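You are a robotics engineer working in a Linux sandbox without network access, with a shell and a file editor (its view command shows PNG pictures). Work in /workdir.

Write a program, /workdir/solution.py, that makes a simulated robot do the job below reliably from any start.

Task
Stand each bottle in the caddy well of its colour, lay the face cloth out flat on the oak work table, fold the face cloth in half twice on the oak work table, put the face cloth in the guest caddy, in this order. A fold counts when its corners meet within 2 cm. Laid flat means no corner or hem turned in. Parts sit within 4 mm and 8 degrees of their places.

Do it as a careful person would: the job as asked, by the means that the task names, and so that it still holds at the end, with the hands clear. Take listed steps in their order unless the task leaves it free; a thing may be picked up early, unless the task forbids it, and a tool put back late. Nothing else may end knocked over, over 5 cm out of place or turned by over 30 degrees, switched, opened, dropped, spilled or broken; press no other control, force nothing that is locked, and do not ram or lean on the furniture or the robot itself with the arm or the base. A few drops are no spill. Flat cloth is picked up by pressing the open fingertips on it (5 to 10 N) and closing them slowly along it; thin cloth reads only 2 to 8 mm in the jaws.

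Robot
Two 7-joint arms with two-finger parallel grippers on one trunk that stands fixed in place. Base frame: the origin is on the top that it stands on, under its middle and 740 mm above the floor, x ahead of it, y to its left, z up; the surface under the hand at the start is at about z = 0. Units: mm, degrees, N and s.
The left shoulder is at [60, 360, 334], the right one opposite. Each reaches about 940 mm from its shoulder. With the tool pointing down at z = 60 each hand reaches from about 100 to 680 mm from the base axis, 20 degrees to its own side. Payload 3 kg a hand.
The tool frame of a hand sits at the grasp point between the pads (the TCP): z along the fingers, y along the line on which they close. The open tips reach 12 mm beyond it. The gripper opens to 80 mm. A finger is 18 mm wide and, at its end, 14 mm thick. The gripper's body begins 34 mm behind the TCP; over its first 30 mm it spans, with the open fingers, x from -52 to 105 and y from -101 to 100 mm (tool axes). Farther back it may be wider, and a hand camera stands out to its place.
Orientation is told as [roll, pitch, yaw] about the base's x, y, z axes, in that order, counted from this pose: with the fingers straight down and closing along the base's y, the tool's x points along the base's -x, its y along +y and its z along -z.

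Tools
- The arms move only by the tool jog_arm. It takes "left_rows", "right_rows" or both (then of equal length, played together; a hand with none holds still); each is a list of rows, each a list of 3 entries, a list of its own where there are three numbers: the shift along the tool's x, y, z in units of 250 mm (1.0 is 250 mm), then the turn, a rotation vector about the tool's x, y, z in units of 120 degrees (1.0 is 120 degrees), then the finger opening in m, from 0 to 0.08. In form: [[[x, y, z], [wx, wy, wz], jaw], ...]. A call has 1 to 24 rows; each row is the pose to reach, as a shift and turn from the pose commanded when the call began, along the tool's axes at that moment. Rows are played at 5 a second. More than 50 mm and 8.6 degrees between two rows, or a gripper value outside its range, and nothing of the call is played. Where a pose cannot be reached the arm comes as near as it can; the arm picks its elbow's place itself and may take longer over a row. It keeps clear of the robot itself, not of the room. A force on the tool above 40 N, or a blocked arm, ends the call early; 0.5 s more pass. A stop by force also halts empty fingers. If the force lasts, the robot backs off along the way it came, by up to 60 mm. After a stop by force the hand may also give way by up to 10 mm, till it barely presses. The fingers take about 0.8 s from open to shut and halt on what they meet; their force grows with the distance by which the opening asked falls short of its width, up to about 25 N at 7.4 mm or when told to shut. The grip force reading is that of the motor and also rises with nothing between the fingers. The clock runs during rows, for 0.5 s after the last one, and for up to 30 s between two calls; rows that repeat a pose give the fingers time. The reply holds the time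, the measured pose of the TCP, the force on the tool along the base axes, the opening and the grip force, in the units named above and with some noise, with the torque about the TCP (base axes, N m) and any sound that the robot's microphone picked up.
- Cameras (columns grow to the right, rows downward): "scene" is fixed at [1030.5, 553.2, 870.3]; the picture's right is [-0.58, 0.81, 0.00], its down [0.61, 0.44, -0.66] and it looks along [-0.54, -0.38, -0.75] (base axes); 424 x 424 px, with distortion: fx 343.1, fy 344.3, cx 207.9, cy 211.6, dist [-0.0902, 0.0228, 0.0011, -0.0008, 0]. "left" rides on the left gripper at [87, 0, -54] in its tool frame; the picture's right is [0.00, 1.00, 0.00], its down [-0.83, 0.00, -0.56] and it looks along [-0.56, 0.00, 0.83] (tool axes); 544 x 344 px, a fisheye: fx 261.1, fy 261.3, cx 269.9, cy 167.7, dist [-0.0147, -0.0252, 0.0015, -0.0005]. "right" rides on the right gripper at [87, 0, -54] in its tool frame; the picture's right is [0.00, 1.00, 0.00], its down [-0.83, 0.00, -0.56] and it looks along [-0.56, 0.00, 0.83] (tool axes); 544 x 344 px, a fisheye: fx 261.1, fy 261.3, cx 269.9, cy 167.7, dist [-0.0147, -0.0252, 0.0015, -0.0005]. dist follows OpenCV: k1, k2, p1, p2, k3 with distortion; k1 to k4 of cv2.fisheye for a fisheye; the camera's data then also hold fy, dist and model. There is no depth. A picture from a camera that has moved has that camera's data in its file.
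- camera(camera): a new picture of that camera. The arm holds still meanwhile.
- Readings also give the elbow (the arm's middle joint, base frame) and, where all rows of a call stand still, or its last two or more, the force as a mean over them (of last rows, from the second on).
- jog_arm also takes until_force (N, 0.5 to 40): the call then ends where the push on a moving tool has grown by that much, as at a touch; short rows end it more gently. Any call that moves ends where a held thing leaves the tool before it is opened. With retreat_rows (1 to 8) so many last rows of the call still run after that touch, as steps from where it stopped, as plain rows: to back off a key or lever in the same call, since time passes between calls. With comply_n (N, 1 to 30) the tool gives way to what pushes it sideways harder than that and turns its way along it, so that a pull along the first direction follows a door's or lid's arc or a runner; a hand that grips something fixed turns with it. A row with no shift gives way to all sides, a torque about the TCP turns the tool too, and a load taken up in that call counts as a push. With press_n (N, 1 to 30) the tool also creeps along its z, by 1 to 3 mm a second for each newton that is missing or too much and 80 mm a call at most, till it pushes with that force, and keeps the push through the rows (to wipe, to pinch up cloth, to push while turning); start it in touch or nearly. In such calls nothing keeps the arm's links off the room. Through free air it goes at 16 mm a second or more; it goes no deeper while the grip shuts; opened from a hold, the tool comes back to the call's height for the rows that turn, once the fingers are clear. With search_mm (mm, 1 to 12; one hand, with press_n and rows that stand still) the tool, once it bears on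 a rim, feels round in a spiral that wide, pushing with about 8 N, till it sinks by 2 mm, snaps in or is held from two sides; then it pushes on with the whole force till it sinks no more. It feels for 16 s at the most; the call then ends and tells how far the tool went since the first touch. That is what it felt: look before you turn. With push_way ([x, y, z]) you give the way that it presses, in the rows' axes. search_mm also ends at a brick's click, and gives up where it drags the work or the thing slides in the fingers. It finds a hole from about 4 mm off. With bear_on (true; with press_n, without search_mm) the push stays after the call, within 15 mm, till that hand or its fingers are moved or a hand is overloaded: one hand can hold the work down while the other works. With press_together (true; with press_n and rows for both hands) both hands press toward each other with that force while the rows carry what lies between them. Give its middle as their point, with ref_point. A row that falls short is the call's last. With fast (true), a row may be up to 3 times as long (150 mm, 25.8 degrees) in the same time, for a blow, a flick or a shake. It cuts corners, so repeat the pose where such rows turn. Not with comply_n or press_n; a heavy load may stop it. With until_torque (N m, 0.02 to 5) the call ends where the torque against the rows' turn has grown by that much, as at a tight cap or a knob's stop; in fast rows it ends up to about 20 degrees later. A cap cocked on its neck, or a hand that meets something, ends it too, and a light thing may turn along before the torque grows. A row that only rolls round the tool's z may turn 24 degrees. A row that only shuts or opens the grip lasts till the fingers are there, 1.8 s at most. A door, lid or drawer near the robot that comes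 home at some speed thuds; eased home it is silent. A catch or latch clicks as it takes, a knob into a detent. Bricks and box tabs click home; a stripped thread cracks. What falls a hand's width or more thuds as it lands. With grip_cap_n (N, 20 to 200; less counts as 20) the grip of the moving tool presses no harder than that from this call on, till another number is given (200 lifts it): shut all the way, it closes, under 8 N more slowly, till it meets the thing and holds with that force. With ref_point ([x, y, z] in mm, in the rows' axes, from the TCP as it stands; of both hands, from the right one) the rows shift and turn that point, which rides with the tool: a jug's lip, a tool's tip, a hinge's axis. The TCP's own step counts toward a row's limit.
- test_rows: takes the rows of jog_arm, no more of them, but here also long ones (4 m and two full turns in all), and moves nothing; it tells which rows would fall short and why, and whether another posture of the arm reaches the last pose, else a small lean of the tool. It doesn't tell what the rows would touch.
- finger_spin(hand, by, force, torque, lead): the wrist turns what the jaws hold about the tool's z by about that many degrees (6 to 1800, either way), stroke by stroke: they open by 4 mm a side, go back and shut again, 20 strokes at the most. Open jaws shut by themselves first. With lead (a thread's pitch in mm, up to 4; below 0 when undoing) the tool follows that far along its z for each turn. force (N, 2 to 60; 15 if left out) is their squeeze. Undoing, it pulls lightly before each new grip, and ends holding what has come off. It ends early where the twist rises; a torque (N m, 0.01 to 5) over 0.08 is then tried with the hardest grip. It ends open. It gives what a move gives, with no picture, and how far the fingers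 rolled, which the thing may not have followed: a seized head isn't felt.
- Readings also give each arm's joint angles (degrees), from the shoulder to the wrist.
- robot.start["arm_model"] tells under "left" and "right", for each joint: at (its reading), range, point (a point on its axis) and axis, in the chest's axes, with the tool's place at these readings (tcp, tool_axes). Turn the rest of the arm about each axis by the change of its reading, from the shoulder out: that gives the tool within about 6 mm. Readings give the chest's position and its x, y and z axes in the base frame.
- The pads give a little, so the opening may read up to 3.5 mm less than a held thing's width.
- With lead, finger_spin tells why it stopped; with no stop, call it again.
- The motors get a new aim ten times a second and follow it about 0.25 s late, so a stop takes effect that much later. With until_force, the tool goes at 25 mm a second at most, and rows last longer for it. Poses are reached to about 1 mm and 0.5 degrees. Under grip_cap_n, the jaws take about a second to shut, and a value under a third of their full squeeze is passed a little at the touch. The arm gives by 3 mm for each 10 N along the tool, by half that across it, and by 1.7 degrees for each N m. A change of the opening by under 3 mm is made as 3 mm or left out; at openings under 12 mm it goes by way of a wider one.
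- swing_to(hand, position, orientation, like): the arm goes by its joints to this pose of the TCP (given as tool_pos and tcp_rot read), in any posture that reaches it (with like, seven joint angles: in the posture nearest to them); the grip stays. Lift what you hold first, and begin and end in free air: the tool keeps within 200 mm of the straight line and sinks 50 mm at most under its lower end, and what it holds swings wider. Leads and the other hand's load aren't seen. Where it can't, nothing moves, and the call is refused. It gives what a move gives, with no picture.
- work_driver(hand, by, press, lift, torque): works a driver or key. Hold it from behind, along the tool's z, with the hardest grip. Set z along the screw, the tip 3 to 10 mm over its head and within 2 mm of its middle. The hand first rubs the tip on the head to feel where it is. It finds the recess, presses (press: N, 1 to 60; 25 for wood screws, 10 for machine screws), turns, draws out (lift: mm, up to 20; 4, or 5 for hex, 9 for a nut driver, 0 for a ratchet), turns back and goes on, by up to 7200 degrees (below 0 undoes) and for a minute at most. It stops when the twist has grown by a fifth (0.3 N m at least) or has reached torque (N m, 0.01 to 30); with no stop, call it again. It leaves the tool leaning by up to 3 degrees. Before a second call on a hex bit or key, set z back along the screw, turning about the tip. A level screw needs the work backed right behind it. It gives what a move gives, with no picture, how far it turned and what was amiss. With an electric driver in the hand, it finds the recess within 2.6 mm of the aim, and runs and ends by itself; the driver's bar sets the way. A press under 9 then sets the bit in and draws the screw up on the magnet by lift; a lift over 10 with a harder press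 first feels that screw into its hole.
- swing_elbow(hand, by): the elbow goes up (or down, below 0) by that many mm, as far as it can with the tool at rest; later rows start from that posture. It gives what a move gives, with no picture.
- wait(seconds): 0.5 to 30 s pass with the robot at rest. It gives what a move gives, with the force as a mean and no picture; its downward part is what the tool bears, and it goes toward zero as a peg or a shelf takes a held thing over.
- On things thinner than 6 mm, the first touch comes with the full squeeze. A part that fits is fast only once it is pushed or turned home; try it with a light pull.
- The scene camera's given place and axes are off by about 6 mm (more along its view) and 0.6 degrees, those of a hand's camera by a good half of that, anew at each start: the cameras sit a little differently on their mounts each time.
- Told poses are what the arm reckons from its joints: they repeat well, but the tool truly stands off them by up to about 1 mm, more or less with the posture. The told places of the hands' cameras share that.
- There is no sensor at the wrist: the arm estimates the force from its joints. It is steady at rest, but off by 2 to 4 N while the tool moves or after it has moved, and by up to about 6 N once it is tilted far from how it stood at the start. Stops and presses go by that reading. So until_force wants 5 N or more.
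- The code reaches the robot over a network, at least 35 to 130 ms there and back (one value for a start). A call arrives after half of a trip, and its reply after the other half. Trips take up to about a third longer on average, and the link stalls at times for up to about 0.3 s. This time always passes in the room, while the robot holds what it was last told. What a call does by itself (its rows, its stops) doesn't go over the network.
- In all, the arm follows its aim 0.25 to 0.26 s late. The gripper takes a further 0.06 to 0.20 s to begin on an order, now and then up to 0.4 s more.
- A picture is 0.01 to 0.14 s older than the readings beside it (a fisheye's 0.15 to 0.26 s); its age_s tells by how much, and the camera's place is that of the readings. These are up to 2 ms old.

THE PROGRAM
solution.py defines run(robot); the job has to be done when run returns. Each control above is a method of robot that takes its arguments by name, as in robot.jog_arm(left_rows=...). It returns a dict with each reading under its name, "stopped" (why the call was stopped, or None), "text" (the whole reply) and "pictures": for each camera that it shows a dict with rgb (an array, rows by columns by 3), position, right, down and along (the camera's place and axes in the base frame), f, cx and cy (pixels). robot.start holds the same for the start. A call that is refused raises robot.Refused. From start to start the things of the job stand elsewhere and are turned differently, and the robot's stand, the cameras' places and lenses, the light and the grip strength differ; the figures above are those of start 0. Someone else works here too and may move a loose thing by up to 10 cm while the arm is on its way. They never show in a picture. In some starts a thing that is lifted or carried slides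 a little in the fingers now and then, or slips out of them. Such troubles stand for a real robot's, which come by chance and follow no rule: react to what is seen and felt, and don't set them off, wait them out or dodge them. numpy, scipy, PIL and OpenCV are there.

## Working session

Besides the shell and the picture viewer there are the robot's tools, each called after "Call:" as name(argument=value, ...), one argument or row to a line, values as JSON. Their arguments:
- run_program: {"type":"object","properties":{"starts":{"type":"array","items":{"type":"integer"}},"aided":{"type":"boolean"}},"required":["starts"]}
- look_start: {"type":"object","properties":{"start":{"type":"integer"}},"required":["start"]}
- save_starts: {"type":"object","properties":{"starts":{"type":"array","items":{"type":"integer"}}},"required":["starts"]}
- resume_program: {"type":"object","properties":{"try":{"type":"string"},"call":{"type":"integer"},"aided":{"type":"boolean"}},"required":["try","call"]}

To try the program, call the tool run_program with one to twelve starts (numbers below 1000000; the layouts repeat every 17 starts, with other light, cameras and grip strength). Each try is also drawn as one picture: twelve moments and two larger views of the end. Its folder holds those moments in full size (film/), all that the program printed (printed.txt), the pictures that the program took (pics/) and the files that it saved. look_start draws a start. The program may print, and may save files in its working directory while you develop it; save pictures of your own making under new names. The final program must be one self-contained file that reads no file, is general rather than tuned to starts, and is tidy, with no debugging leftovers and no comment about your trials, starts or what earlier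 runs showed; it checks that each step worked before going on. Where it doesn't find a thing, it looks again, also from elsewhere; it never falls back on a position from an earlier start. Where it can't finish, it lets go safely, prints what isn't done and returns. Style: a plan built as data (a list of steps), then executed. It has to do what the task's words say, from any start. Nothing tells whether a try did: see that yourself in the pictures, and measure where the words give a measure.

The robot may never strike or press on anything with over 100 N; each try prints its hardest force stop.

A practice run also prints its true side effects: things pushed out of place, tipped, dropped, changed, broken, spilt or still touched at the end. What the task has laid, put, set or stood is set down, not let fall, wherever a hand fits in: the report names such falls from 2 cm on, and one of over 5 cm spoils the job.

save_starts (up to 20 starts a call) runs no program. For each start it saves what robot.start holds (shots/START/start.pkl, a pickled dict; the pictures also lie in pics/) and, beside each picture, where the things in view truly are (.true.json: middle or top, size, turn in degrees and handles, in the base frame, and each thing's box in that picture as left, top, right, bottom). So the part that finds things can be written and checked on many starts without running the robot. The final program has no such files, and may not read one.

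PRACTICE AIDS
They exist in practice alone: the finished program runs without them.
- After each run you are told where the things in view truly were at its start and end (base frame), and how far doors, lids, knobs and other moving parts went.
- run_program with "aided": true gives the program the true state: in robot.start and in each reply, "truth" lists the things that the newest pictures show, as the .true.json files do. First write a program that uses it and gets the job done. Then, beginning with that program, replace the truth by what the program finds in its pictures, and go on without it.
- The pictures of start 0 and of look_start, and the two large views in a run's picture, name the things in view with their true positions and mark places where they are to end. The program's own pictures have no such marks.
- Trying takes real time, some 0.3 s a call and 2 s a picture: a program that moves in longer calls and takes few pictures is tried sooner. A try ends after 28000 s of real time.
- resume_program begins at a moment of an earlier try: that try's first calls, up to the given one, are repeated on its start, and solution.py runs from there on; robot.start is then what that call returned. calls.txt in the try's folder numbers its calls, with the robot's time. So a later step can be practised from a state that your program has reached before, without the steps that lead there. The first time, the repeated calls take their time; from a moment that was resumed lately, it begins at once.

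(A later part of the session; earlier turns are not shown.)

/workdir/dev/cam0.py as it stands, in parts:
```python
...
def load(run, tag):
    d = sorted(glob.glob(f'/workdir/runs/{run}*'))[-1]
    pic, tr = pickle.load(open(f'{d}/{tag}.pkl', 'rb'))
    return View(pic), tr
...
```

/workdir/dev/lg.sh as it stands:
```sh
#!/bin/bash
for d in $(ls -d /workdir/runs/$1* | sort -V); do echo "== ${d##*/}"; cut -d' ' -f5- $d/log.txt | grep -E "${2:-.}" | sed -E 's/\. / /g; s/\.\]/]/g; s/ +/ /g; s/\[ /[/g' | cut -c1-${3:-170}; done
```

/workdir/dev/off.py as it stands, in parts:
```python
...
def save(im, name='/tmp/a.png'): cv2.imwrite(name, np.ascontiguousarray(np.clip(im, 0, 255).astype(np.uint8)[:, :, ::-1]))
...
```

```bash
cd /workdir; dev/lg.sh 018 "FOLD|SLID|STOWED|quad|hem|nip|there|SETB|high|!" 260
```

```text
== 018_start6
! jog_arm ['the right tool went since the first touch: [-0.3, 1.1, -21.5]', 'stopped in row 16 (right hand): it sank and bears again, or is held from two sides; the commanded pose is now the measured one'] 
{'short': {'left': 26, 'right': 33}, 'off': 7, 'short2': 33, 'high': 70, 'back': 0, 'end': 0} 
quad [[313.3, -193.4], [443.0, -288.3], [417.9, 115.5], [318.9, -13.1]] [160.76 404.59 162.28 180.41] 56.14 cloth TRUE [[428, 26, 3], [343, 78, 3], [289, -205, 10], [402, -257, 5]] top 32.0 open 0.42
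hem [343.44 75.6 ] [290.7 -204.15] 2 False 
there 183 183 
quad [[376.8, -167.3], [518.7, -215.5], [451.3, 136.4], [358.6, 60.9]] [149.83 358.28 119.53 228.9 ] 41.02 cloth TRUE [[466, 81, 3], [377, 122, 4], [362, -167, 11], [468, -203, 4]] top 29.0 open 0.43
hem [376.5 119.82] [363.63 -167.53] 2 True 
there 122 122 
nip [(np.float64(20.4), 6.9), (np.float64(16.0), 3.1)] 
quad [[365.4, -164.4], [659.4, -175.4], [675.2, 115.4], [386.5, 129.1]] [294.2 291.31 288.95 294.23] 9.05 cloth TRUE [[387, 139, 3], [682, 120, 7], [662, -172, 3], [362, -158, 4]] top 11.0 open 1.0
there 109 109 
nip [(np.float64(15.7), 6.0), (np.float64(14.9), 6.3)] 
quad [[364.8, -155.7], [512.1, -174.7], [526.3, 125.5], [381.2, 139.4]] [148.53 300.59 145.67 295.5 ] 4.25 cloth TRUE [[387, 139, 3], [381, 142, 18], [368, -155, 18], [364, -159, 4]] top 22.0 open 0.51
FOLD1 [-6 3 15] [4 4 14] | True 
there 163 163 
nip [(np.float64(16.8), 10.2)] 
quad [[370.7, -10.9], [518.6, -10.1], [528.9, 139.3], [382.9, 146.8]] [147.97 149.76 146.17 158.22] 9.74 cloth TRUE [[387, 141, 3], [380, 144, 8], [386, 147, 12], [378, 133, 21]] top 42.0 open 0.26
FOLD2 [-7 3 5] [-1 6 9] [-9 -8 18] 16 | True 
there 295 280 
quad [[263.2, -214.0], [411.4, -208.5], [417.2, -59.3], [270.4, -55.9]] [148.38 149.35 146.83 158.28] 10.71 cloth TRUE [[276, -62, 3], [269, -59, 9], [274, -55, 12], [267, -71, 21]] top 41.0 open 0.27
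SLID [-7 3 6] [-2 7 9] [-9 -9 18] 17 | True 
there 134 134 
nip [(np.float64(25.8), 8.7)] 
quad [[266.1, -475.9], [410.7, -466.7], [415.6, -326.1], [263.2, -320.1]] [144.93 140.75 152.54 155.86] 9.92 cloth TRUE [[266, -316, 8], [262, -321, 14], [271, -320, 20], [262, -340, 26]] top 41.0 open 0.26
STOWED [-4 -5 6] [5 -4 12] [-4 -24 18] 24 | True [-3.03 -20.01] mid [0 0] bay [337.0, -394.0] top 41.0 
== 018_start11
! jog_arm ['the right tool went since the first touch: [0.2, 0.6, -21.5]', 'stopped in row 15 (right hand): it sank and bears again, or is held from two sides; the commanded pose is now the measured one'] 
{'short': {'left': 26, 'right': 33}, 'off': 7, 'short2': 33, 'high': 140, 'back': 0, 'end': 0} 
quad [[246.0, -137.5], [370.9, -248.2], [357.4, 165.3], [256.6, 37.9]] [166.92 413.69 162.43 175.68] 55.99 cloth TRUE [[367, 74, 3], [284, 128, 3], [222, -153, 10], [330, -206, 8]] top 32.0 open 0.42
hem [283.39 126.19] [222.64 -152.1 ] 2 False 
there 184 184 
quad [[368.3, -113.3], [510.8, -167.8], [469.3, 117.4], [367.2, 204.2]] [152.57 288.23 133.99 317.44] 34.84 cloth TRUE [[465, 132, 3], [379, 172, 4], [358, -114, 11], [460, -153, 4]] top 29.0 open 0.42
hem [378.28 170.31] [358.61 -113.62] 2 True 
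there 123 123 
nip [(np.float64(20.7), 4.1), (np.float64(16.1), 6.6)] 
quad [[360.4, -117.7], [655.4, -125.6], [668.0, 166.4], [375.0, 175.0]] [295.04 292.28 293.14 293.13] 9.43 cloth TRUE [[375, 185, 3], [671, 172, 7], [657, -124, 3], [357, -114, 4]] top 11.0 open 1.0
there 111 111 
nip [(np.float64(15.9), 7.9), (np.float64(15.0), 6.4)] 
quad [[362.0, -108.8], [508.2, -125.7], [518.6, 174.6], [377.2, 186.5]] [147.19 300.53 141.92 295.65] 3.93 cloth TRUE [[375, 185, 3], [373, 185, 13], [364, -109, 19], [360, -112, 4]] top 23.0 open 0.51
FOLD1 [-2 0 10] [4 3 15] | True 
there 171 171 
nip [(np.float64(16.7), 11.2)] 
quad [[367.1, 33.3], [511.8, 38.4], [518.8, 185.2], [371.6, 190.4]] [144.83 146.89 147.37 157.16] 6.83 cloth TRUE [[376, 186, 3], [373, 186, 9], [375, 191, 14], [370, 177, 22]] top 40.0 open 0.27
FOLD2 [-3 0 6] [-1 5 11] [-6 -9 19] 15 | True 
there 292 272 
quad [[217.1, -164.1], [361.4, -157.8], [368.5, -11.8], [218.4, -7.2]] [144.45 146.14 150.25 156.9 ] 6.03 cloth TRUE [[224, -11, 3], [221, -10, 9], [223, -6, 14], [217, -21, 22]] top 40.0 open 0.27
SLID [-3 1 6] [-1 5 11] [-7 -10 19] 16 | True 
there 133 133 
nip [(np.float64(25.2), 8.3)] 
quad [[222.1, -427.9], [364.0, -424.2], [376.7, -282.4], [225.4, -270.5]] [141.99 142.33 151.74 157.42] 5.44 cloth TRUE [[224, -274, 8], [227, -273, 16], [233, -271, 21], [224, -290, 27]] top 45.0 open 0.26
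STOWED [3 1 8] [9 3 13] [0 -16 19] 21 | True [5.87 -24.45] mid [7 -8] bay [288.0, -342.0] top 45.0 
== 018_start12
{'short': {'left': 26, 'right': 33}, 'off': 7, 'short2': 33, 'high': 70, 'back': 0, 'end': 0} 
quad [[257.8, -202.4], [384.2, -328.1], [377.6, 87.6], [274.5, -35.1]] [178.32 415.83 160.28 168.15] 55.08 cloth TRUE [[385, -5, 3], [303, 51, 3], [234, -228, 10], [350, -286, 3]] top 32.0 open 0.43
hem [303.61 51.87] [234.81 -225.6 ] 2 False 
there 183 183 
quad [[372.3, -213.4], [515.6, -264.9], [461.2, 51.2], [361.4, 62.5]] [152.35 320.77 100.48 276.11] 23.33 cloth TRUE [[463, 34, 3], [378, 72, 4], [360, -214, 11], [463, -251, 3]] top 31.0 open 0.42
hem [378.44 72.59] [360.9 -212.17] 2 True 
there 123 123 
nip [(np.float64(20.7), 6.3), (np.float64(15.2), 4.7)] 
quad [[358.5, -218.2], [654.1, -224.3], [665.5, 66.0], [374.7, 76.1]] [295.68 290.59 290.99 294.69] 8.56 cloth TRUE [[375, 84, 3], [669, 71, 10], [656, -224, 4], [355, -214, 3]] top 11.0 open 1.0
there 112 112 
nip [(np.float64(15.7), 6.3), (np.float64(14.6), 4.0)] 
quad [[356.0, -210.1], [504.4, -225.3], [515.7, 75.2], [368.3, 89.1]] [149.23 300.7 148.01 299.46] 4.02 cloth TRUE [[376, 83, 3], [370, 88, 18], [360, -212, 18], [360, -215, 3]] top 22.0 open 0.52
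FOLD1 [-6 5 15] [0 3 15] | True 
there 171 171 
nip [(np.float64(18.4), 9.6)] 
quad [[361.0, -62.1], [509.8, -61.7], [517.8, 94.9], [370.9, 93.0]] [148.74 156.81 146.88 155.36] 9.17 cloth TRUE [[376, 82, 3], [367, 87, 10], [374, 93, 11], [370, 79, 23]] top 41.0 open 0.28
FOLD2 [-9 5 7] [-2 11 8] [-6 -3 20] 15 | True 
there 295 270 
quad [[211.0, -260.9], [358.5, -260.2], [370.1, -105.1], [222.9, -103.6]] [147.58 155.55 147.27 157.78] 10.14 cloth TRUE [[227, -114, 3], [219, -109, 10], [226, -104, 11], [222, -118, 23]] top 39.0 open 0.27
SLID [-8 5 7] [-1 10 8] [-5 -4 20] 15 | True 
there 125 125 
nip [(np.float64(26.6), 8.3)] 
quad [[215.1, -538.4], [356.1, -506.4], [350.1, -363.9], [201.0, -378.0]] [144.56 142.66 149.81 161.03] 13.47 cloth TRUE [[202, -381, 8], [199, -385, 16], [205, -377, 18], [202, -399, 28]] top 43.0 open 0.26
STOWED [-3 -4 8] [3 4 10] [0 -18 20] 22 | True [-12.19 -21.72] mid [-7 -5] bay [286.0, -443.0] top 43.0 
== 018_start15
! jog_arm ['the right tool went since the first touch: [-0.2, 0.3, -0.2]'] 
{'short': {'left': 26, 'right': 33}, 'off': 7, 'short2': 33, 'high': 90, 'back': 18, 'end': 0} 
quad [[281.6, -168.2], [414.0, -283.9], [387.0, 132.3], [289.6, 1.5]] [175.87 417.12 163.09 169.86] 54.06 cloth TRUE [[398, 38, 3], [313, 91, 3], [257, -191, 10], [376, -245, 3]] top 32.0 open 0.42
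hem [314.51 89.68] [260.14 -191.16] 2 False 
there 183 183 
quad [[370.6, -215.0], [513.1, -263.9], [466.8, 27.4], [362.4, 94.5]] [150.72 294.87 124.2 309.64] 28.77 cloth TRUE [[464, 33, 3], [377, 71, 3], [359, -216, 10], [460, -251, 3]] top 29.0 open 0.42
hem [377.59 69.92] [361.01 -214.21] 2 True 
there 123 123 
nip [(np.float64(20.0), 7.7), (np.float64(16.1), 7.8)] 
quad [[364.4, -220.9], [658.6, -229.0], [670.4, 64.2], [377.0, 72.6]] [294.32 293.45 293.53 293.8 ] 9.08 cloth TRUE [[376, 82, 3], [673, 69, 8], [659, -227, 3], [360, -217, 3]] top 11.0 open 1.0
there 111 111 
nip [(np.float64(16.7), 5.9), (np.float64(15.0), 5.7)] 
quad [[365.1, -214.3], [512.1, -227.0], [519.0, 73.1], [377.9, 86.3]] [147.54 300.17 141.73 300.83] 3.73 cloth TRUE [[376, 80, 3], [375, 85, 12], [367, -211, 19], [362, -217, 3]] top 22.0 open 0.51
FOLD1 [-1 5 9] [5 6 16] | True 
there 170 170 
nip [(np.float64(16.8), 8.0)] 
quad [[367.8, -61.3], [515.3, -55.0], [519.6, 94.4], [373.2, 99.8]] [147.67 149.48 146.45 161.16] 6.64 cloth TRUE [[377, 88, 3], [376, 92, 9], [374, 98, 14], [369, 85, 22]] top 37.0 open 0.27
FOLD2 [-1 4 6] [-3 10 11] [-8 -3 19] 14 | True 
there 296 295 
quad [[214.8, -265.8], [361.5, -258.9], [368.6, -110.6], [219.2, -104.8]] [146.86 148.48 149.47 161.03] 7.02 cloth TRUE [[223, -116, 3], [223, -112, 9], [221, -106, 14], [216, -120, 21]] top 36.0 open 0.27
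SLID [0 4 6] [-2 10 11] [-7 -4 18] 15 | True 
there 136 136 
nip [(np.float64(25.6), 9.8)] 
quad [[228.5, -542.1], [364.3, -519.1], [355.7, -383.2], [200.0, -389.7]] [137.67 136.15 155.88 155.15] 11.34 cloth TRUE [[210, -396, 8], [211, -386, 15], [208, -394, 19], [202, -408, 27]] top 40.0 open 0.25
STOWED [1 10 7] [-2 2 11] [-8 -12 19] 24 | True [-6.76 -30.29] mid [-3 -15] bay [288.0, -443.0] top 40.0 
== 018_start19
! jog_arm ['the right tool went since the first touch: [-0.4, 0.6, -1.1]'] 
! jog_arm ['the right tool went since the first touch: [-0.4, 0.2, 0.0]'] 
! jog_arm ['the right tool went since the first touch: [-0.2, 0.7, 0.0]'] 
{'short': {'left': 26, 'right': 33}, 'off': 7, 'short2': 33, 'high': 70, 'back': 18, 'end': 0} 
quad [[295.5, -195.3], [412.9, -315.2], [426.1, 97.8], [315.0, -26.2]] [167.79 413.17 166.49 170.18] 56.12 cloth TRUE [[428, 6, 3], [347, 65, 3], [267, -209, 11], [371, -261, 30]] top 39.0 open 0.42
hem [347.55 61.46] [269.51 -209.94] 2 False 
there 183 183 
quad [[378.2, -173.8], [517.9, -224.8], [453.9, 131.4], [359.8, 50.3]] [148.78 361.96 124.27 224.83] 42.23 cloth TRUE [[468, 74, 3], [380, 117, 4], [360, -171, 11], [468, -211, 3]] top 29.0 open 0.43
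hem [380.05 113.46] [361.65 -172.3 ] 2 True 
there 123 123 
nip [(np.float64(20.4), 3.9), (np.float64(15.6), 2.9)] 
quad [[364.0, -174.7], [659.4, -179.8], [668.7, 111.9], [375.0, 117.3]] [295.45 291.89 293.82 292.27] 8.83 cloth TRUE [[375, 130, 3], [671, 119, 7], [659, -177, 3], [360, -169, 3]] top 12.0 open 1.0
there 109 109 
nip [(np.float64(16.4), 7.3), (np.float64(14.7), 3.9)] 
quad [[364.1, -167.0], [510.5, -181.3], [515.7, 119.2], [374.1, 126.4]] [147.11 300.53 141.79 293.58] 4.49 cloth TRUE [[371, 129, 3], [370, 129, 14], [365, -165, 19], [361, -169, 3]] top 22.0 open 0.51
FOLD1 [-1 0 11] [4 4 16] | True 
there 167 167 
nip [(np.float64(17.1), 9.4)] 
quad [[366.9, -25.6], [512.5, -16.7], [515.4, 132.5], [368.3, 133.0]] [145.82 149.28 147.18 158.68] 6.43 cloth TRUE [[371, 129, 3], [370, 130, 9], [371, 135, 14], [365, 119, 23]] top 43.0 open 0.28
FOLD2 [-1 1 6] [0 6 11] [-6 -10 20] 17 | True 
there 294 284 
quad [[268.7, -221.4], [414.8, -213.9], [418.7, -64.8], [270.0, -63.3]] [146.36 149.12 148.7 158.18] 6.79 cloth TRUE [[273, -67, 3], [272, -66, 9], [273, -61, 14], [268, -77, 23]] top 40.0 open 0.28
SLID [-1 1 6] [0 6 11] [-5 -10 20] 17 | True 
there 132 132 
nip [(np.float64(25.0), 7.8)] 
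quad [[271.3, -496.5], [408.8, -483.9], [419.3, -349.8], [264.5, -340.2]] [138.09 134.46 155.07 156.52] 7.08 cloth TRUE [[266, -343, 8], [267, -343, 16], [272, -339, 19], [264, -357, 27]] top 40.0 open 0.26
STOWED [1 0 8] [6 4 11] [-2 -14 19] 20 | True [-3.56 -34.48] mid [1 -15] bay [338.0, -401.0] top 40.0 
== 018_start20
! jog_arm ['the right tool went since the first touch: [-0.7, -0.4, -0.1]'] 
! jog_arm ['heard: thud', 'stopped in row 17 (right hand): the held thing left the tool; the commanded pose is now the measured one'] 
SETBACK it slipped out of the fingers 
{'short': {'left': 26, 'right': 33}, 'off': 7, 'short2': 33, 'high': 90, 'back': 0, 'end': 0} 
quad [[243.2, -119.3], [364.0, -256.8], [371.7, 163.0], [264.9, 44.3]] [183.03 419.84 159.64 165.06] 54.1 cloth TRUE [[377, 72, 3], [297, 131, 3], [218, -146, 10], [332, -209, 3]] top 32.0 open 0.42
hem [297.98 130.14] [219.23 -146.6 ] 2 False 
there 185 137 
quad [[368.5, -166.7], [510.0, -219.5], [466.0, 79.6], [363.0, 138.7]] [151.01 302.24 118.78 305.45] 25.81 cloth TRUE [[464, 81, 3], [378, 119, 3], [358, -166, 10], [459, -204, 3]] top 29.0 open 0.43
hem [378.61 118.19] [358.82 -166.12] 2 True 
there 122 120 
nip [(np.float64(21.6), 6.2), (np.float64(15.8), 7.2)] 
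quad [[378.0, -176.5], [671.5, -177.2], [673.9, 117.2], [378.9, 119.0]] [293.54 294.37 295.09 295.48] 7.96 cloth TRUE [[379, 128, 3], [675, 123, 11], [673, -175, 3], [375, -173, 3]] top 11.0 open 1.0
there 109 109 
nip [(np.float64(16.7), 8.8), (np.float64(14.7), 6.6)] 
quad [[380.6, -170.0], [527.5, -177.2], [519.9, 122.5], [377.2, 127.7]] [147.07 299.88 142.78 297.67] 3.76 cloth TRUE [[375, 125, 3], [375, 127, 11], [384, -168, 19], [380, -173, 3]] top 21.0 open 0.52
FOLD1 [0 2 8] [4 5 16] | True 
there 168 168 
nip [(np.float64(16.8), 6.9)] 
quad [[376.9, -23.0], [522.0, -12.6], [518.0, 141.9], [372.2, 137.6]] [145.47 154.54 145.87 160.7 ] 4.97 cloth TRUE [[376, 125, 3], [375, 126, 9], [374, 137, 11], [371, 122, 22]] top 40.0 open 0.29
FOLD2 [-1 1 6] [-2 12 8] [-5 -3 19] 15 | True 
there 297 222 
quad [[216.8, -217.0], [359.7, -215.6], [367.9, -62.0], [219.2, -57.0]] [142.95 153.74 148.83 160.05] 4.86 cloth TRUE [[223, -70, 3], [222, -69, 9], [222, -58, 11], [217, -73, 22]] top 38.0 open 0.28
SLID [-1 1 6] [-1 12 8] [-6 -3 19] 16 | True 
there 132 132 
nip [(np.float64(27.3), 8.3)] 
quad [[221.1, -489.9], [362.9, -469.3], [354.7, -325.3], [203.6, -330.3]] [143.29 144.27 151.22 160.49] 9.11 cloth TRUE [[211, -333, 8], [214, -339, 14], [213, -331, 18], [205, -352, 26]] top 41.0 open 0.26
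STOWED [3 -6 6] [2 2 10] [-6 -19 18] 22 | True [-6.77 -24.96] mid [-1 -8] bay [287.0, -396.0] top 41.0 
```

View /workdir/runs/018_start6/film.png

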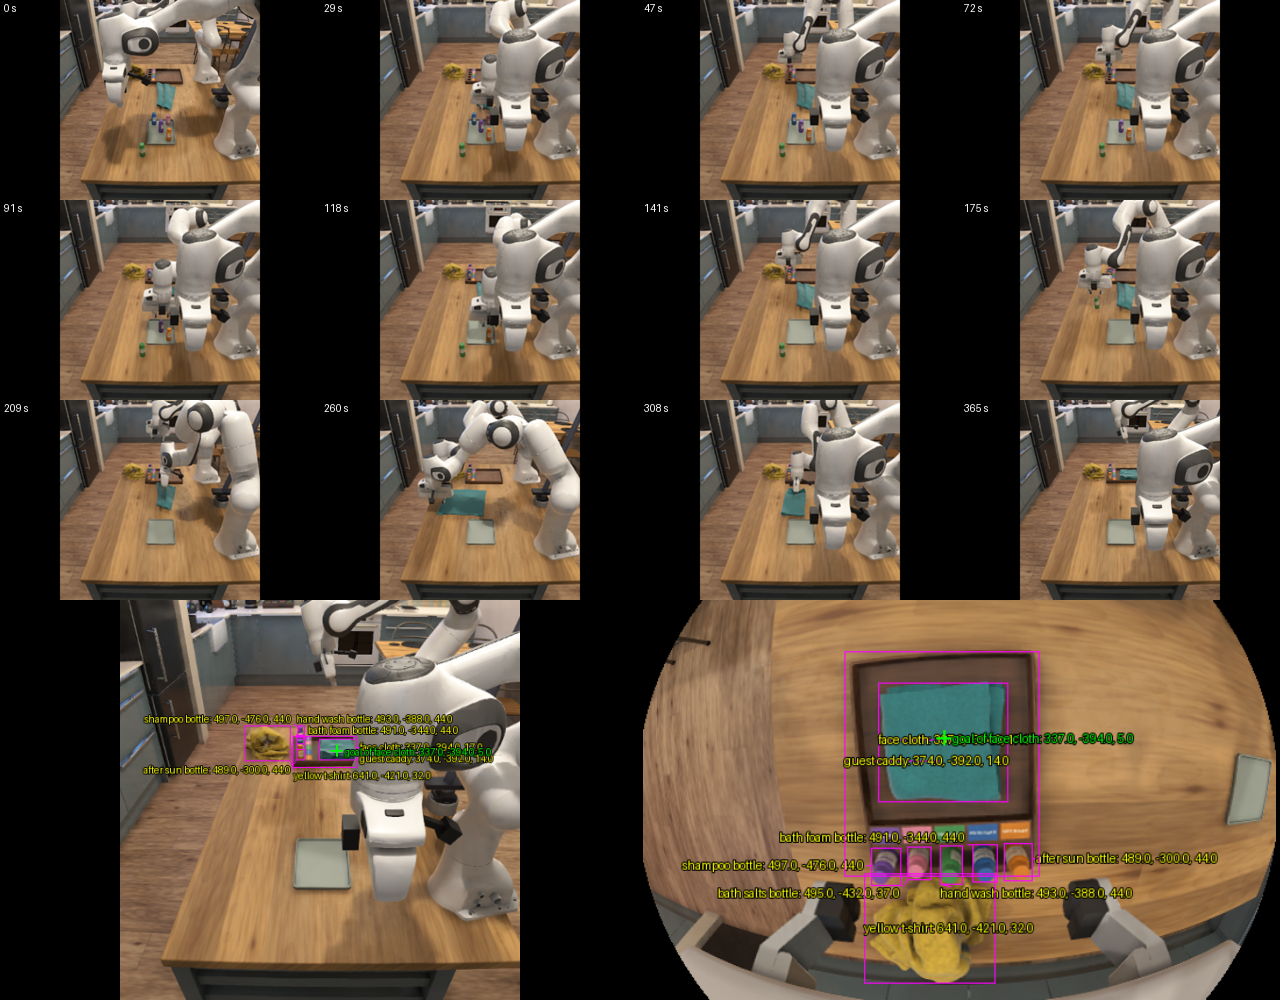

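```bash
cd /workdir; cat > dev/cad.py <<'EOF'
import sys, glob, pickle
for d in sorted(glob.glob(f'/workdir/runs/{sys.argv[1]}*')):
    last = None; out = []
    for f in sorted(glob.glob(d + '/p???.pkl')):
        pic, tr = pickle.load(open(f, 'rb'))
        t = {}
        for x in tr or []:
            if x['name'] == 'guest caddy': t.update(x)
        if 'top' in t and t['top'][:2] != last:
            last = t['top'][:2]; out.append((f[-7:-4], last))
    print(d.split('/')[-1], out, f[-7:-4])
EOF
python3 dev/cad.py 018; grep -E "FOLD|SLID|STOWED|nip|there|hem" runs/018_start6/log.txt | cut -c1-60; tail -30 runs/018_start6/calls.txt | cut -c1-150
```

```text
018_start11 [('001', [290.0, -325.0]), ('037', [288.0, -342.0])] 037
018_start12 [('001', [291.0, -425.0]), ('036', [286.0, -443.0])] 036
018_start15 [('001', [291.0, -425.0]), ('009', [292.0, -426.0]), ('035', [288.0, -443.0])] 035
018_start19 [('001', [340.0, -375.0]), ('009', [341.0, -377.0]), ('010', [342.0, -377.0]), ('013', [343.0, -378.0]), ('019', [343.0, -379.0]), ('037', [338.0, -401.0])] 037
018_start20 [('001', [290.0, -375.0]), ('015', [292.0, -376.0]), ('042', [287.0, -396.0])] 042
018_start6 [('001', [340.0, -375.0]), ('009', [341.0, -375.0]), ('036', [337.0, -394.0])] 036
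[201s w373 c108 p24] hem [343.44  75.6 ] [ 290.7  -204.15] 2
[210s w385 c111 p25] there 183 183 
[225s w420 c118 p26] hem [376.5  119.82] [ 363.63 -167.53] 2
[229s w427 c120 p27] there 122 122 
[247s w501 c124 p27] nip [(np.float64(20.4), 6.9), (np.float
[275s w577 c134 p29] there 109 109 
[283s w603 c138 p29] nip [(np.float64(15.7), 6.0), (np.float
[298s w649 c144 p30] FOLD1 [-6.  3. 15.] [ 4.  4. 14.] | Tru
[301s w653 c146 p31] there 163 163 
[308s w678 c149 p31] nip [(np.float64(16.8), 10.2)] 
[318s w715 c154 p32] FOLD2 [-7.  3.  5.] [-1.  6.  9.] [-9. 
[327s w728 c157 p33] there 295 280 
[344s w776 c164 p34] SLID [-7.  3.  6.] [-2.  7.  9.] [-9. -
[347s w781 c166 p35] there 134 134 
[354s w804 c169 p35] nip [(np.float64(25.8), 8.7)] 
[365s w857 c174 p36] STOWED [-4. -5.  6.] [ 5. -4. 12.] [ -4
145 301.3 s jog_arm
146 301.5 s camera
147 302.6 s jog_arm
148 304.5 s jog_arm
149 308.2 s jog_arm
150 312.0 s jog_arm
151 314.2 s jog_arm
152 315.5 s jog_arm
153 318.1 s jog_arm
154 318.3 s camera
155 322.0 s jog_arm
156 327.1 s jog_arm
157 327.2 s camera
158 328.5 s jog_arm
159 330.8 s jog_arm
160 334.8 s jog_arm
161 336.0 s jog_arm
162 340.9 s jog_arm
163 344.1 s jog_arm
164 344.3 s camera
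165 347.4 s jog_arm
166 347.6 s camera
167 348.7 s jog_arm
168 351.1 s jog_arm
169 354.2 s jog_arm
170 359.4 s jog_arm
171 361.3 s jog_arm
172 362.6 s jog_arm
173 365.2 s jog_arm
174 365.3 s camera
```

```bash
cd /workdir; python3 - <<'EOF'
import pickle
pic, tr = pickle.load(open('runs/018_start6/p036.pkl','rb'))
for t in tr: print(t)
EOF
cat dev/cl.py | head -150; cat runs/018_start6/printed.txt | tail; ls runs/018_start6 | grep -v -E "pkl|my_p"
```

```text
{'name': 'after sun bottle', 'centre': [489.0, -300.0, 44.0], 'size': [28.0, 28.0, 78.0], 'yaw': -99.0, 'tilt': 0, 'foot_top_z': [5.0, 83.0]}
{'name': 'bath foam bottle', 'centre': [491.0, -344.0, 44.0], 'size': [28.0, 28.0, 78.0], 'yaw': -91.0, 'tilt': 0, 'foot_top_z': [5.0, 83.0]}
{'name': 'hand wash bottle', 'centre': [493.0, -388.0, 44.0], 'size': [28.0, 28.0, 78.0], 'yaw': 155.0, 'tilt': 0, 'foot_top_z': [5.0, 83.0]}
{'name': 'bath salts bottle', 'centre': [495.0, -432.0, 37.0], 'size': [28.0, 28.0, 64.0], 'yaw': -72.0, 'tilt': 0, 'foot_top_z': [5.0, 69.0]}
{'name': 'shampoo bottle', 'centre': [497.0, -476.0, 44.0], 'size': [28.0, 28.0, 78.0], 'yaw': -63.0, 'tilt': 0, 'foot_top_z': [5.0, 83.0]}
{'name': 'face cloth', 'centre': [337.0, -394.0, 17.0], 'corners': [[267.0, -466.0, 18.0], [411.0, -458.0, 19.0], [409.0, -322.0, 13.0], [266.0, -316.0, 8.0]], 'top_z': 41.0, 'own_corners': [[266.0, -316.0, 8.0], [262.0, -321.0, 14.0], [271.0, -320.0, 20.0], [262.0, -340.0, 26.0]], 'lies_open': 0.26}
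{'name': 'oak work table', 'top': [353.0, -50.0, 0.0], 'size': [1210.0, 790.0], 'yaw': -90.0}
{'name': 'guest caddy', 'top': [337.0, -394.0, 5.0], 'size': [220.0, 212.0], 'yaw': -88.0}
{'name': 'guest caddy', 'centre': [374.0, -392.0, 14.0], 'size': [232.0, 300.0, 28.0], 'yaw': -88.0, 'tilt': 0, 'foot_top_z': [0.0, 28.0]}
{'name': 'yellow t-shirt', 'centre': [641.0, -421.0, 32.0], 'corners': [[688.0, -538.0, 8.0], [740.0, -465.0, 2.0], [570.0, -321.0, 4.0], [540.0, -370.0, 4.0]], 'top_z': 111.0, 'own_corners': [[562.0, -425.0, 1.0], [634.0, -417.0, 1.0], [690.0, -519.0, 1.0], [586.0, -344.0, 1.0]], 'lies_open': 0.2, 'neck': [725.0, -443.0, 5.0]}
import os
START = int(os.getcwd().split('start')[-1].split('_')[0]) if 'start' in os.getcwd() else 0
def snap(r, cam='scene', tag=''):
    r.call('camera', camera=cam); note(tag, 'cloth')
    return np.array(truth('face cloth')['own_corners'], float)
def wz(g, z): return np.array([g[0], g[1], z, *g[3:]])
def pinch(r, goals, opening=40, force=7, z0=22, step=8):
    r.travel({h: wz(g, 70) for h, g in goals.items()}, 100, jaw=opening, rest=0)
    r.move({h: wz(g, z0 + 10) for h, g in goals.items()})
    for h, g in goals.items():
        r.touch(h, wz(g, 8), 6, 4)
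        note('touch', h, r.pose(h), r.state[h + '_force'])
    r.play({h: [(r.pose(h), opening)] * 4 + [(r.pose(h), j) for j in np.arange(opening - step, -step, -step)] + [(r.pose(h), 0)] * 1 for h in goals}, press_n=force)
    for h in goals: note('pinched', h, r.pose(h), r.width(h), r.state[h + '_force'])
def hem_grips(L, R, inward, inset=8, side=18):
    along = unit(L - R); yaw = bearing(along); n = np.array([along[1], -along[0]]) * inward
    return {'left': pose(L - side * along + inset * n, 0, yaw - 180), 'right': pose(R + side * along + inset * n, 0, yaw)}
def spread(r):
    r.travel({'left': pose((420, 200), 250, -90), 'right': pose((420, -200), 250, 90)}, 200, jaw=40)
    c = snap(r, 'left')
    g = hem_grips(c[1, :2], c[2, :2], 1)
    pinch(r, g)
    span = length(g['left'][:2] - g['right'][:2]); yc = truth('oak work table')['top'][1] + 25
    def both(x, z, s=span): return {'left': pose((x, yc + s / 2), z, -90), 'right': pose((x, yc - s / 2), z, 90)}
    r.move({h: raised(r.pose(h), 100) for h in HANDS}, step=25)
    r.move(both(400, 340), step=25, rest=5)
    way = [both(370, 320), both(380, 290), both(440, 220), both(520, 140), both(600, 60), both(640, 22)]
    r.move({h: [w[h] for w in way] for h in HANDS}, step=25, rest=2)
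    r.grip(HANDS, 50)
    r.move({h: r.pose(h) + [15, 0, 70, 0, 0, 0] for h in HANDS}, rest=2)
    return snap(r, 'right', 'flat')
def arc(a, b, height, n=14):
    t = np.linspace(0, 1, n + 1)[1:, None]
    s = 0.5 * t + 0.25 * (1 - np.cos(np.pi * t))
    return a + (b - a) * s + np.sin(np.pi * t) * np.array([0, 0, height, 0, 0, 0])
def fold1(r, c, short=20, height=80, z=24):
    g = hem_grips(c[1, :2], c[2, :2], -1); e = hem_grips(c[0, :2], c[3, :2], 1, short)
    pinch(r, g, z0=15)
    r.move({h: arc(r.pose(h), wz(e[h], z), height) for h in HANDS}, rest=2)
    snap(r, 'left', 'over')
    r.grip(HANDS, 56)
    r.move({h: r.pose(h) + [-10, 0, 70, 0, 0, 0] for h in HANDS}, rest=2)
    c = snap(r, 'right', 'fold1'); note('gap', c[1] - c[0], c[2] - c[3])
    return c
def tip_pose(tip, z, yaw, roll, pitch=0.0):
    p = pose(tip, z, yaw, pitch, roll); p[:2] -= 12 * axes(p)[:2, 2]; return p
def nip(r, jobs, o, g, t, f, k, z0=27, step=4, pitch=0):
    """jobs: hand -> (edge point, inward, yaw)"""
    G = {}
    for h, (e, n, yaw) in jobs.items():
        s = np.sign(heading(yaw + 90) @ n)
        G[h] = tip_pose(e + (g + o / 2) * n, 0, yaw, s * t, pitch)
    r.travel({h: wz(p, z0 + 14) for h, p in G.items()}, 80, jaw=o, rest=0)
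    for h, p in G.items(): r.touch(h, wz(p, 8), 5, 4)
    z = {h: r.pose(h)[2] for h in G}
    js = [o] * 4 + list(np.arange(o - step, 13, -step)) + [0, 0, 0]
    ok = r.play({h: [(r.pose(h) + np.r_[k * (o - max(j, 10)) / 2 * jobs[h][1], 0, 0, 0, 0], j) for j in js] for h in G}, press_n=f)
    if not ok: r.grip(list(G), 0)
    return {h: (round(float(z[h]), 1), round(float(r.pose(h)[2]), 1), r.width(h)) for h in G}
def quiet(r, cam='right'):
    r.call('camera', camera=cam)
    return np.array(truth('face cloth')['own_corners'], float)
def let_go(r, outs, o=64):
    P = {h: r.pose(h) for h in outs}; w = {h: r.width(h) for h in outs}
    js = list(np.arange(20, o + 1, 11)) + [o] * 2
    r.play({h: [(P[h] + np.r_[(j - w[h]) / 2 * outs[h], 0, 0, 0, 0], j) for j in js] for h in outs})
    r.move({h: raised(r.pose(h), 70) for h in outs}, step=25, rest=2)
def hem_jobs(L, R, inward, side=18):
    along = unit(L - R); yaw = bearing(along); n = np.array([along[1], -along[0]]) * inward
    return {'left': (L - side * along, n, yaw - 180), 'right': (R + side * along, n, yaw)}
def spread2(r, dy=0):
    r.travel({'left': pose((420, 200), 250, -90), 'right': pose((420, -200), 250, 90)}, 200, jaw=40)
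    c = quiet(r, 'left')
    yc = truth('oak work table')['top'][1] + dy
    r.travel({'right': pose((420, -420), 250, 90)}, 200)
    m = (c[1, :2] + c[2, :2]) / 2; v = unit(c[1, :2] - c[2, :2]); m = m + 50 * np.array([v[1], -v[0]])
    slide(r, 'left', pose(m, 0, bearing(v) - 90), pose((420, yc), 0, 0))
    c = snap(r, 'left', 'slid')
    r.travel({'left': pose((420, yc + 140), 150, -90)}, 100)
    note(nip(r, hem_jobs(c[1, :2], c[2, :2], 1), 42, -14, 0, 7, 0))
    span = 260; yc = truth('oak work table')['top'][1] + dy
    def both(x, z, s=span): return {'left': pose((x, yc + s / 2), z, -90), 'right': pose((x, yc - s / 2), z, 90)}
    r.move({h: raised(r.pose(h), 100) for h in HANDS}, step=25)
    r.move(both(400, 340), step=30, rest=3)
    way = [both(370, 320), both(380, 290), both(440, 220), both(520, 140), both(600, 60), both(640, 24)]
    r.move({h: [w[h] for w in way] for h in HANDS}, step=25, rest=2)
    let_go(r, {h: np.array([1., 0]) for h in HANDS})
    return snap(r, 'right', 'flat')
def fold_a(r, c, o, short, z, off=np.zeros(2)):
    note(nip(r, hem_jobs(c[1, :2], c[2, :2], -1), o, -4, 4, 7, 1, z0=15))
    e = hem_jobs(c[0, :2], c[3, :2], 1)
    r.move({h: arc(r.pose(h), pose(e[h][0] + off + short * e[h][1], z, e[h][2]), 80) for h in HANDS}, rest=2)
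    c1 = quiet(r, 'left'); note('over', c1[1] - c1[0], c1[2] - c1[3], 'shift', c1[0] - c[0], c1[3] - c[3])
    let_go(r, {h: -e[h][1] for h in HANDS})
    c1 = quiet(r, 'right'); note('GAP1', o, short, z, c1[1] - c1[0], c1[2] - c1[3], 'shift', c1[0] - c[0], c1[3] - c[3])
    return c1
def fold_b(r, c, u, way, o, along, short, z, g=-2, t=7, k=1):
    a, b = ((0, 1), (3, 2)) if way < 0 else ((3, 2), (0, 1))
    n = unit(c[b[0], :2] - c[a[0], :2]); yaw = bearing(u)
    note(nip(r, {'right': (c[a[0], :2] + along * u, n, yaw)}, o, g, t, 7, k, z0=20))
    r.move({'right': arc(r.pose('right'), pose(c[b[0], :2] + along * u - short * n, z, yaw), 80)}, rest=2)
    c1 = quiet(r); note('over2', r.width('right'), *(c1[list(a + b[1:])] - c1[b[0]]), 'shift', c1[b[0]] - c[b[0]])
    let_go(r, {'right': n}, 75)
    r.move({'right': pose(c[b[0], :2] + 75 * u - 75 * n, 170, yaw)}, rest=2)
    c1 = quiet(r); note('GAP2', way, o, along, short, z, *(c1[list(a + b[1:])] - c1[b[0]]), 'shift', c1[b[0]] - c[b[0]])
    return c1, c1[b[0], :2] + 75 * u - 75 * n
def stow(r, mid, n, o, g, t):
    bay = np.array(truth('guest caddy')['top'][:2])
    r.travel({'right': pose((330, -700), 300, 0)}, 200, rest=0)
    yaw = wrap(bearing(n) + 90); yaw = yaw if abs(yaw) < 135 else 180
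    note(nip(r, {'left': (mid - 76 * n, n, yaw)}, o, g, t, 8, 1, z0=36))
    snap(r, 'left', 'nipped')
    p = r.pose('left')
    r.move({'left': [p + np.r_[15 * n, 50, 0, 0, 0], pose(mid - 10 * n, 190, yaw)]}, step=25, rest=2); snap(r, 'left', 'hang'); snap(r)
    def at(dy, z, roll): return pose(bay + [0, dy], z, 0, 0, -roll)
    r.move({'left': at(-10, 190, 30)}, step=30)
    r.move({'left': [at(-35, 135, 35), at(-10, 95, 30), at(25, 55, 20), at(52, 38, 12)]}, step=20, rest=2); snap(r, 'left', 'laid')
    let_go(r, {'left': np.array([0, 1.])}, 53)
    r.move({'left': pose(bay + [0, 80], 170, 0, 0, -15)}, rest=2)
    c = snap(r, 'left', 'stowed'); note('GAP3', *(c[1:] - c[0]), 'mid', np.array(truth('face cloth')['centre'][:2]) - bay)

def gaps(c, b=0): return [(c[i] - c[b])[:2] for i in range(4) if i != b]
def spreadof(c): return round(max(length(a[:2] - b[:2]) for a in c for b in c))
def slide(r, h, a, b, force=4, pitch=0):
    r.travel({h: wz(a, 50)}, 80, jaw=80, rest=0)
    r.touch(h, wz(a, 12), 5, 4); z = r.pose(h)[2]
    r.move({h: wz(b, z)}, step=15, press_n=force, rest=1)
    r.move({h: wz(b, 90)}, rest=2)
def stow2(r, mid, yaw, o, g, t, k, high, pitch=20):
    bay = np.array(truth('guest caddy')['top'][:2])
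    st = np.array([bay[0], bay[1] + 240])
    slide(r, 'right', pose(mid, 0, yaw), pose(st, 0, 0))
    c = quiet(r); note('SLID', *gaps(c), spreadof(c), c[0, :2] - st)
    n = np.array([0, 1.])
    note(nip(r, {'right': (np.array([c[0, 0] + 75, c[0, 1] - 146]), n, 0)}, o, g, t, 8, k, z0=36, pitch=pitch))
    c = quiet(r); note('NIP', *gaps(c))
    p = r.pose('right'); end = bay[1] - 73 + g + o - (o - 12) * (1 - k) / 2 - 8
    def at(y, z): return np.array([p[0], y, z, *p[3:]])
    r.move({'right': [at(p[1] - 10, high), at(bay[1] + 40, high)]}, step=15, rest=2); c = quiet(r); note('WALL', *gaps(c)); quiet(r, 'scene')
    r.move({'right': [at(end + 20, high * 0.5 + 20), at(end, p[2] + 8)]}, step=15, rest=2); c = quiet(r); note('IN', *gaps(c))
    let_go(r, {'right': -n}, 53)
    r.move({'right': pose(bay + [30, 0], 170, 0, 20)}, rest=2)
    c = quiet(r); note('GAP3', *gaps(c), spreadof(c), 'mid', np.array(truth('face cloth')['centre'][:2]) - bay)

def stow3(r, mid, yaw, o, g, t, k, high, over, pitch=20):
    bay = np.array(truth('guest caddy')['top'][:2])
    st = np.array([bay[0], bay[1] + 240])
    slide(r, 'right', pose(mid, 0, yaw), pose(st, 0, 0))
    c = quiet(r); note('SLID', *gaps(c), spreadof(c), c[0, :2] - st)
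    n = np.array([0, 1.]); spine = (c[0, 1] + c[3, 1]) / 2 - 146
calls.txt
film
film.png
log.txt
pics
printed.txt
solution.py
```

```bash
cd /workdir; python3 - <<'EOF'
import glob
from PIL import Image
rows=[]
for d in sorted(glob.glob('runs/018*')):
    fs=sorted(glob.glob(d+'/my_p*.png'))
    rows.append([fs[-7],fs[-5],fs[-3],fs[-1]])
W=Image.new('RGB',(4*360,len(rows)*260))
for i,r in enumerate(rows):
    for j,f in enumerate(r):
        im=Image.open(f)
        box=(122,20,422,237) if j==0 else (172,45,372,189)
        W.paste(im.crop(box).resize((360,260),Image.LANCZOS),(j*360,i*260))
W.save('/tmp/a.png')
EOF
```

```text
(no output)
```

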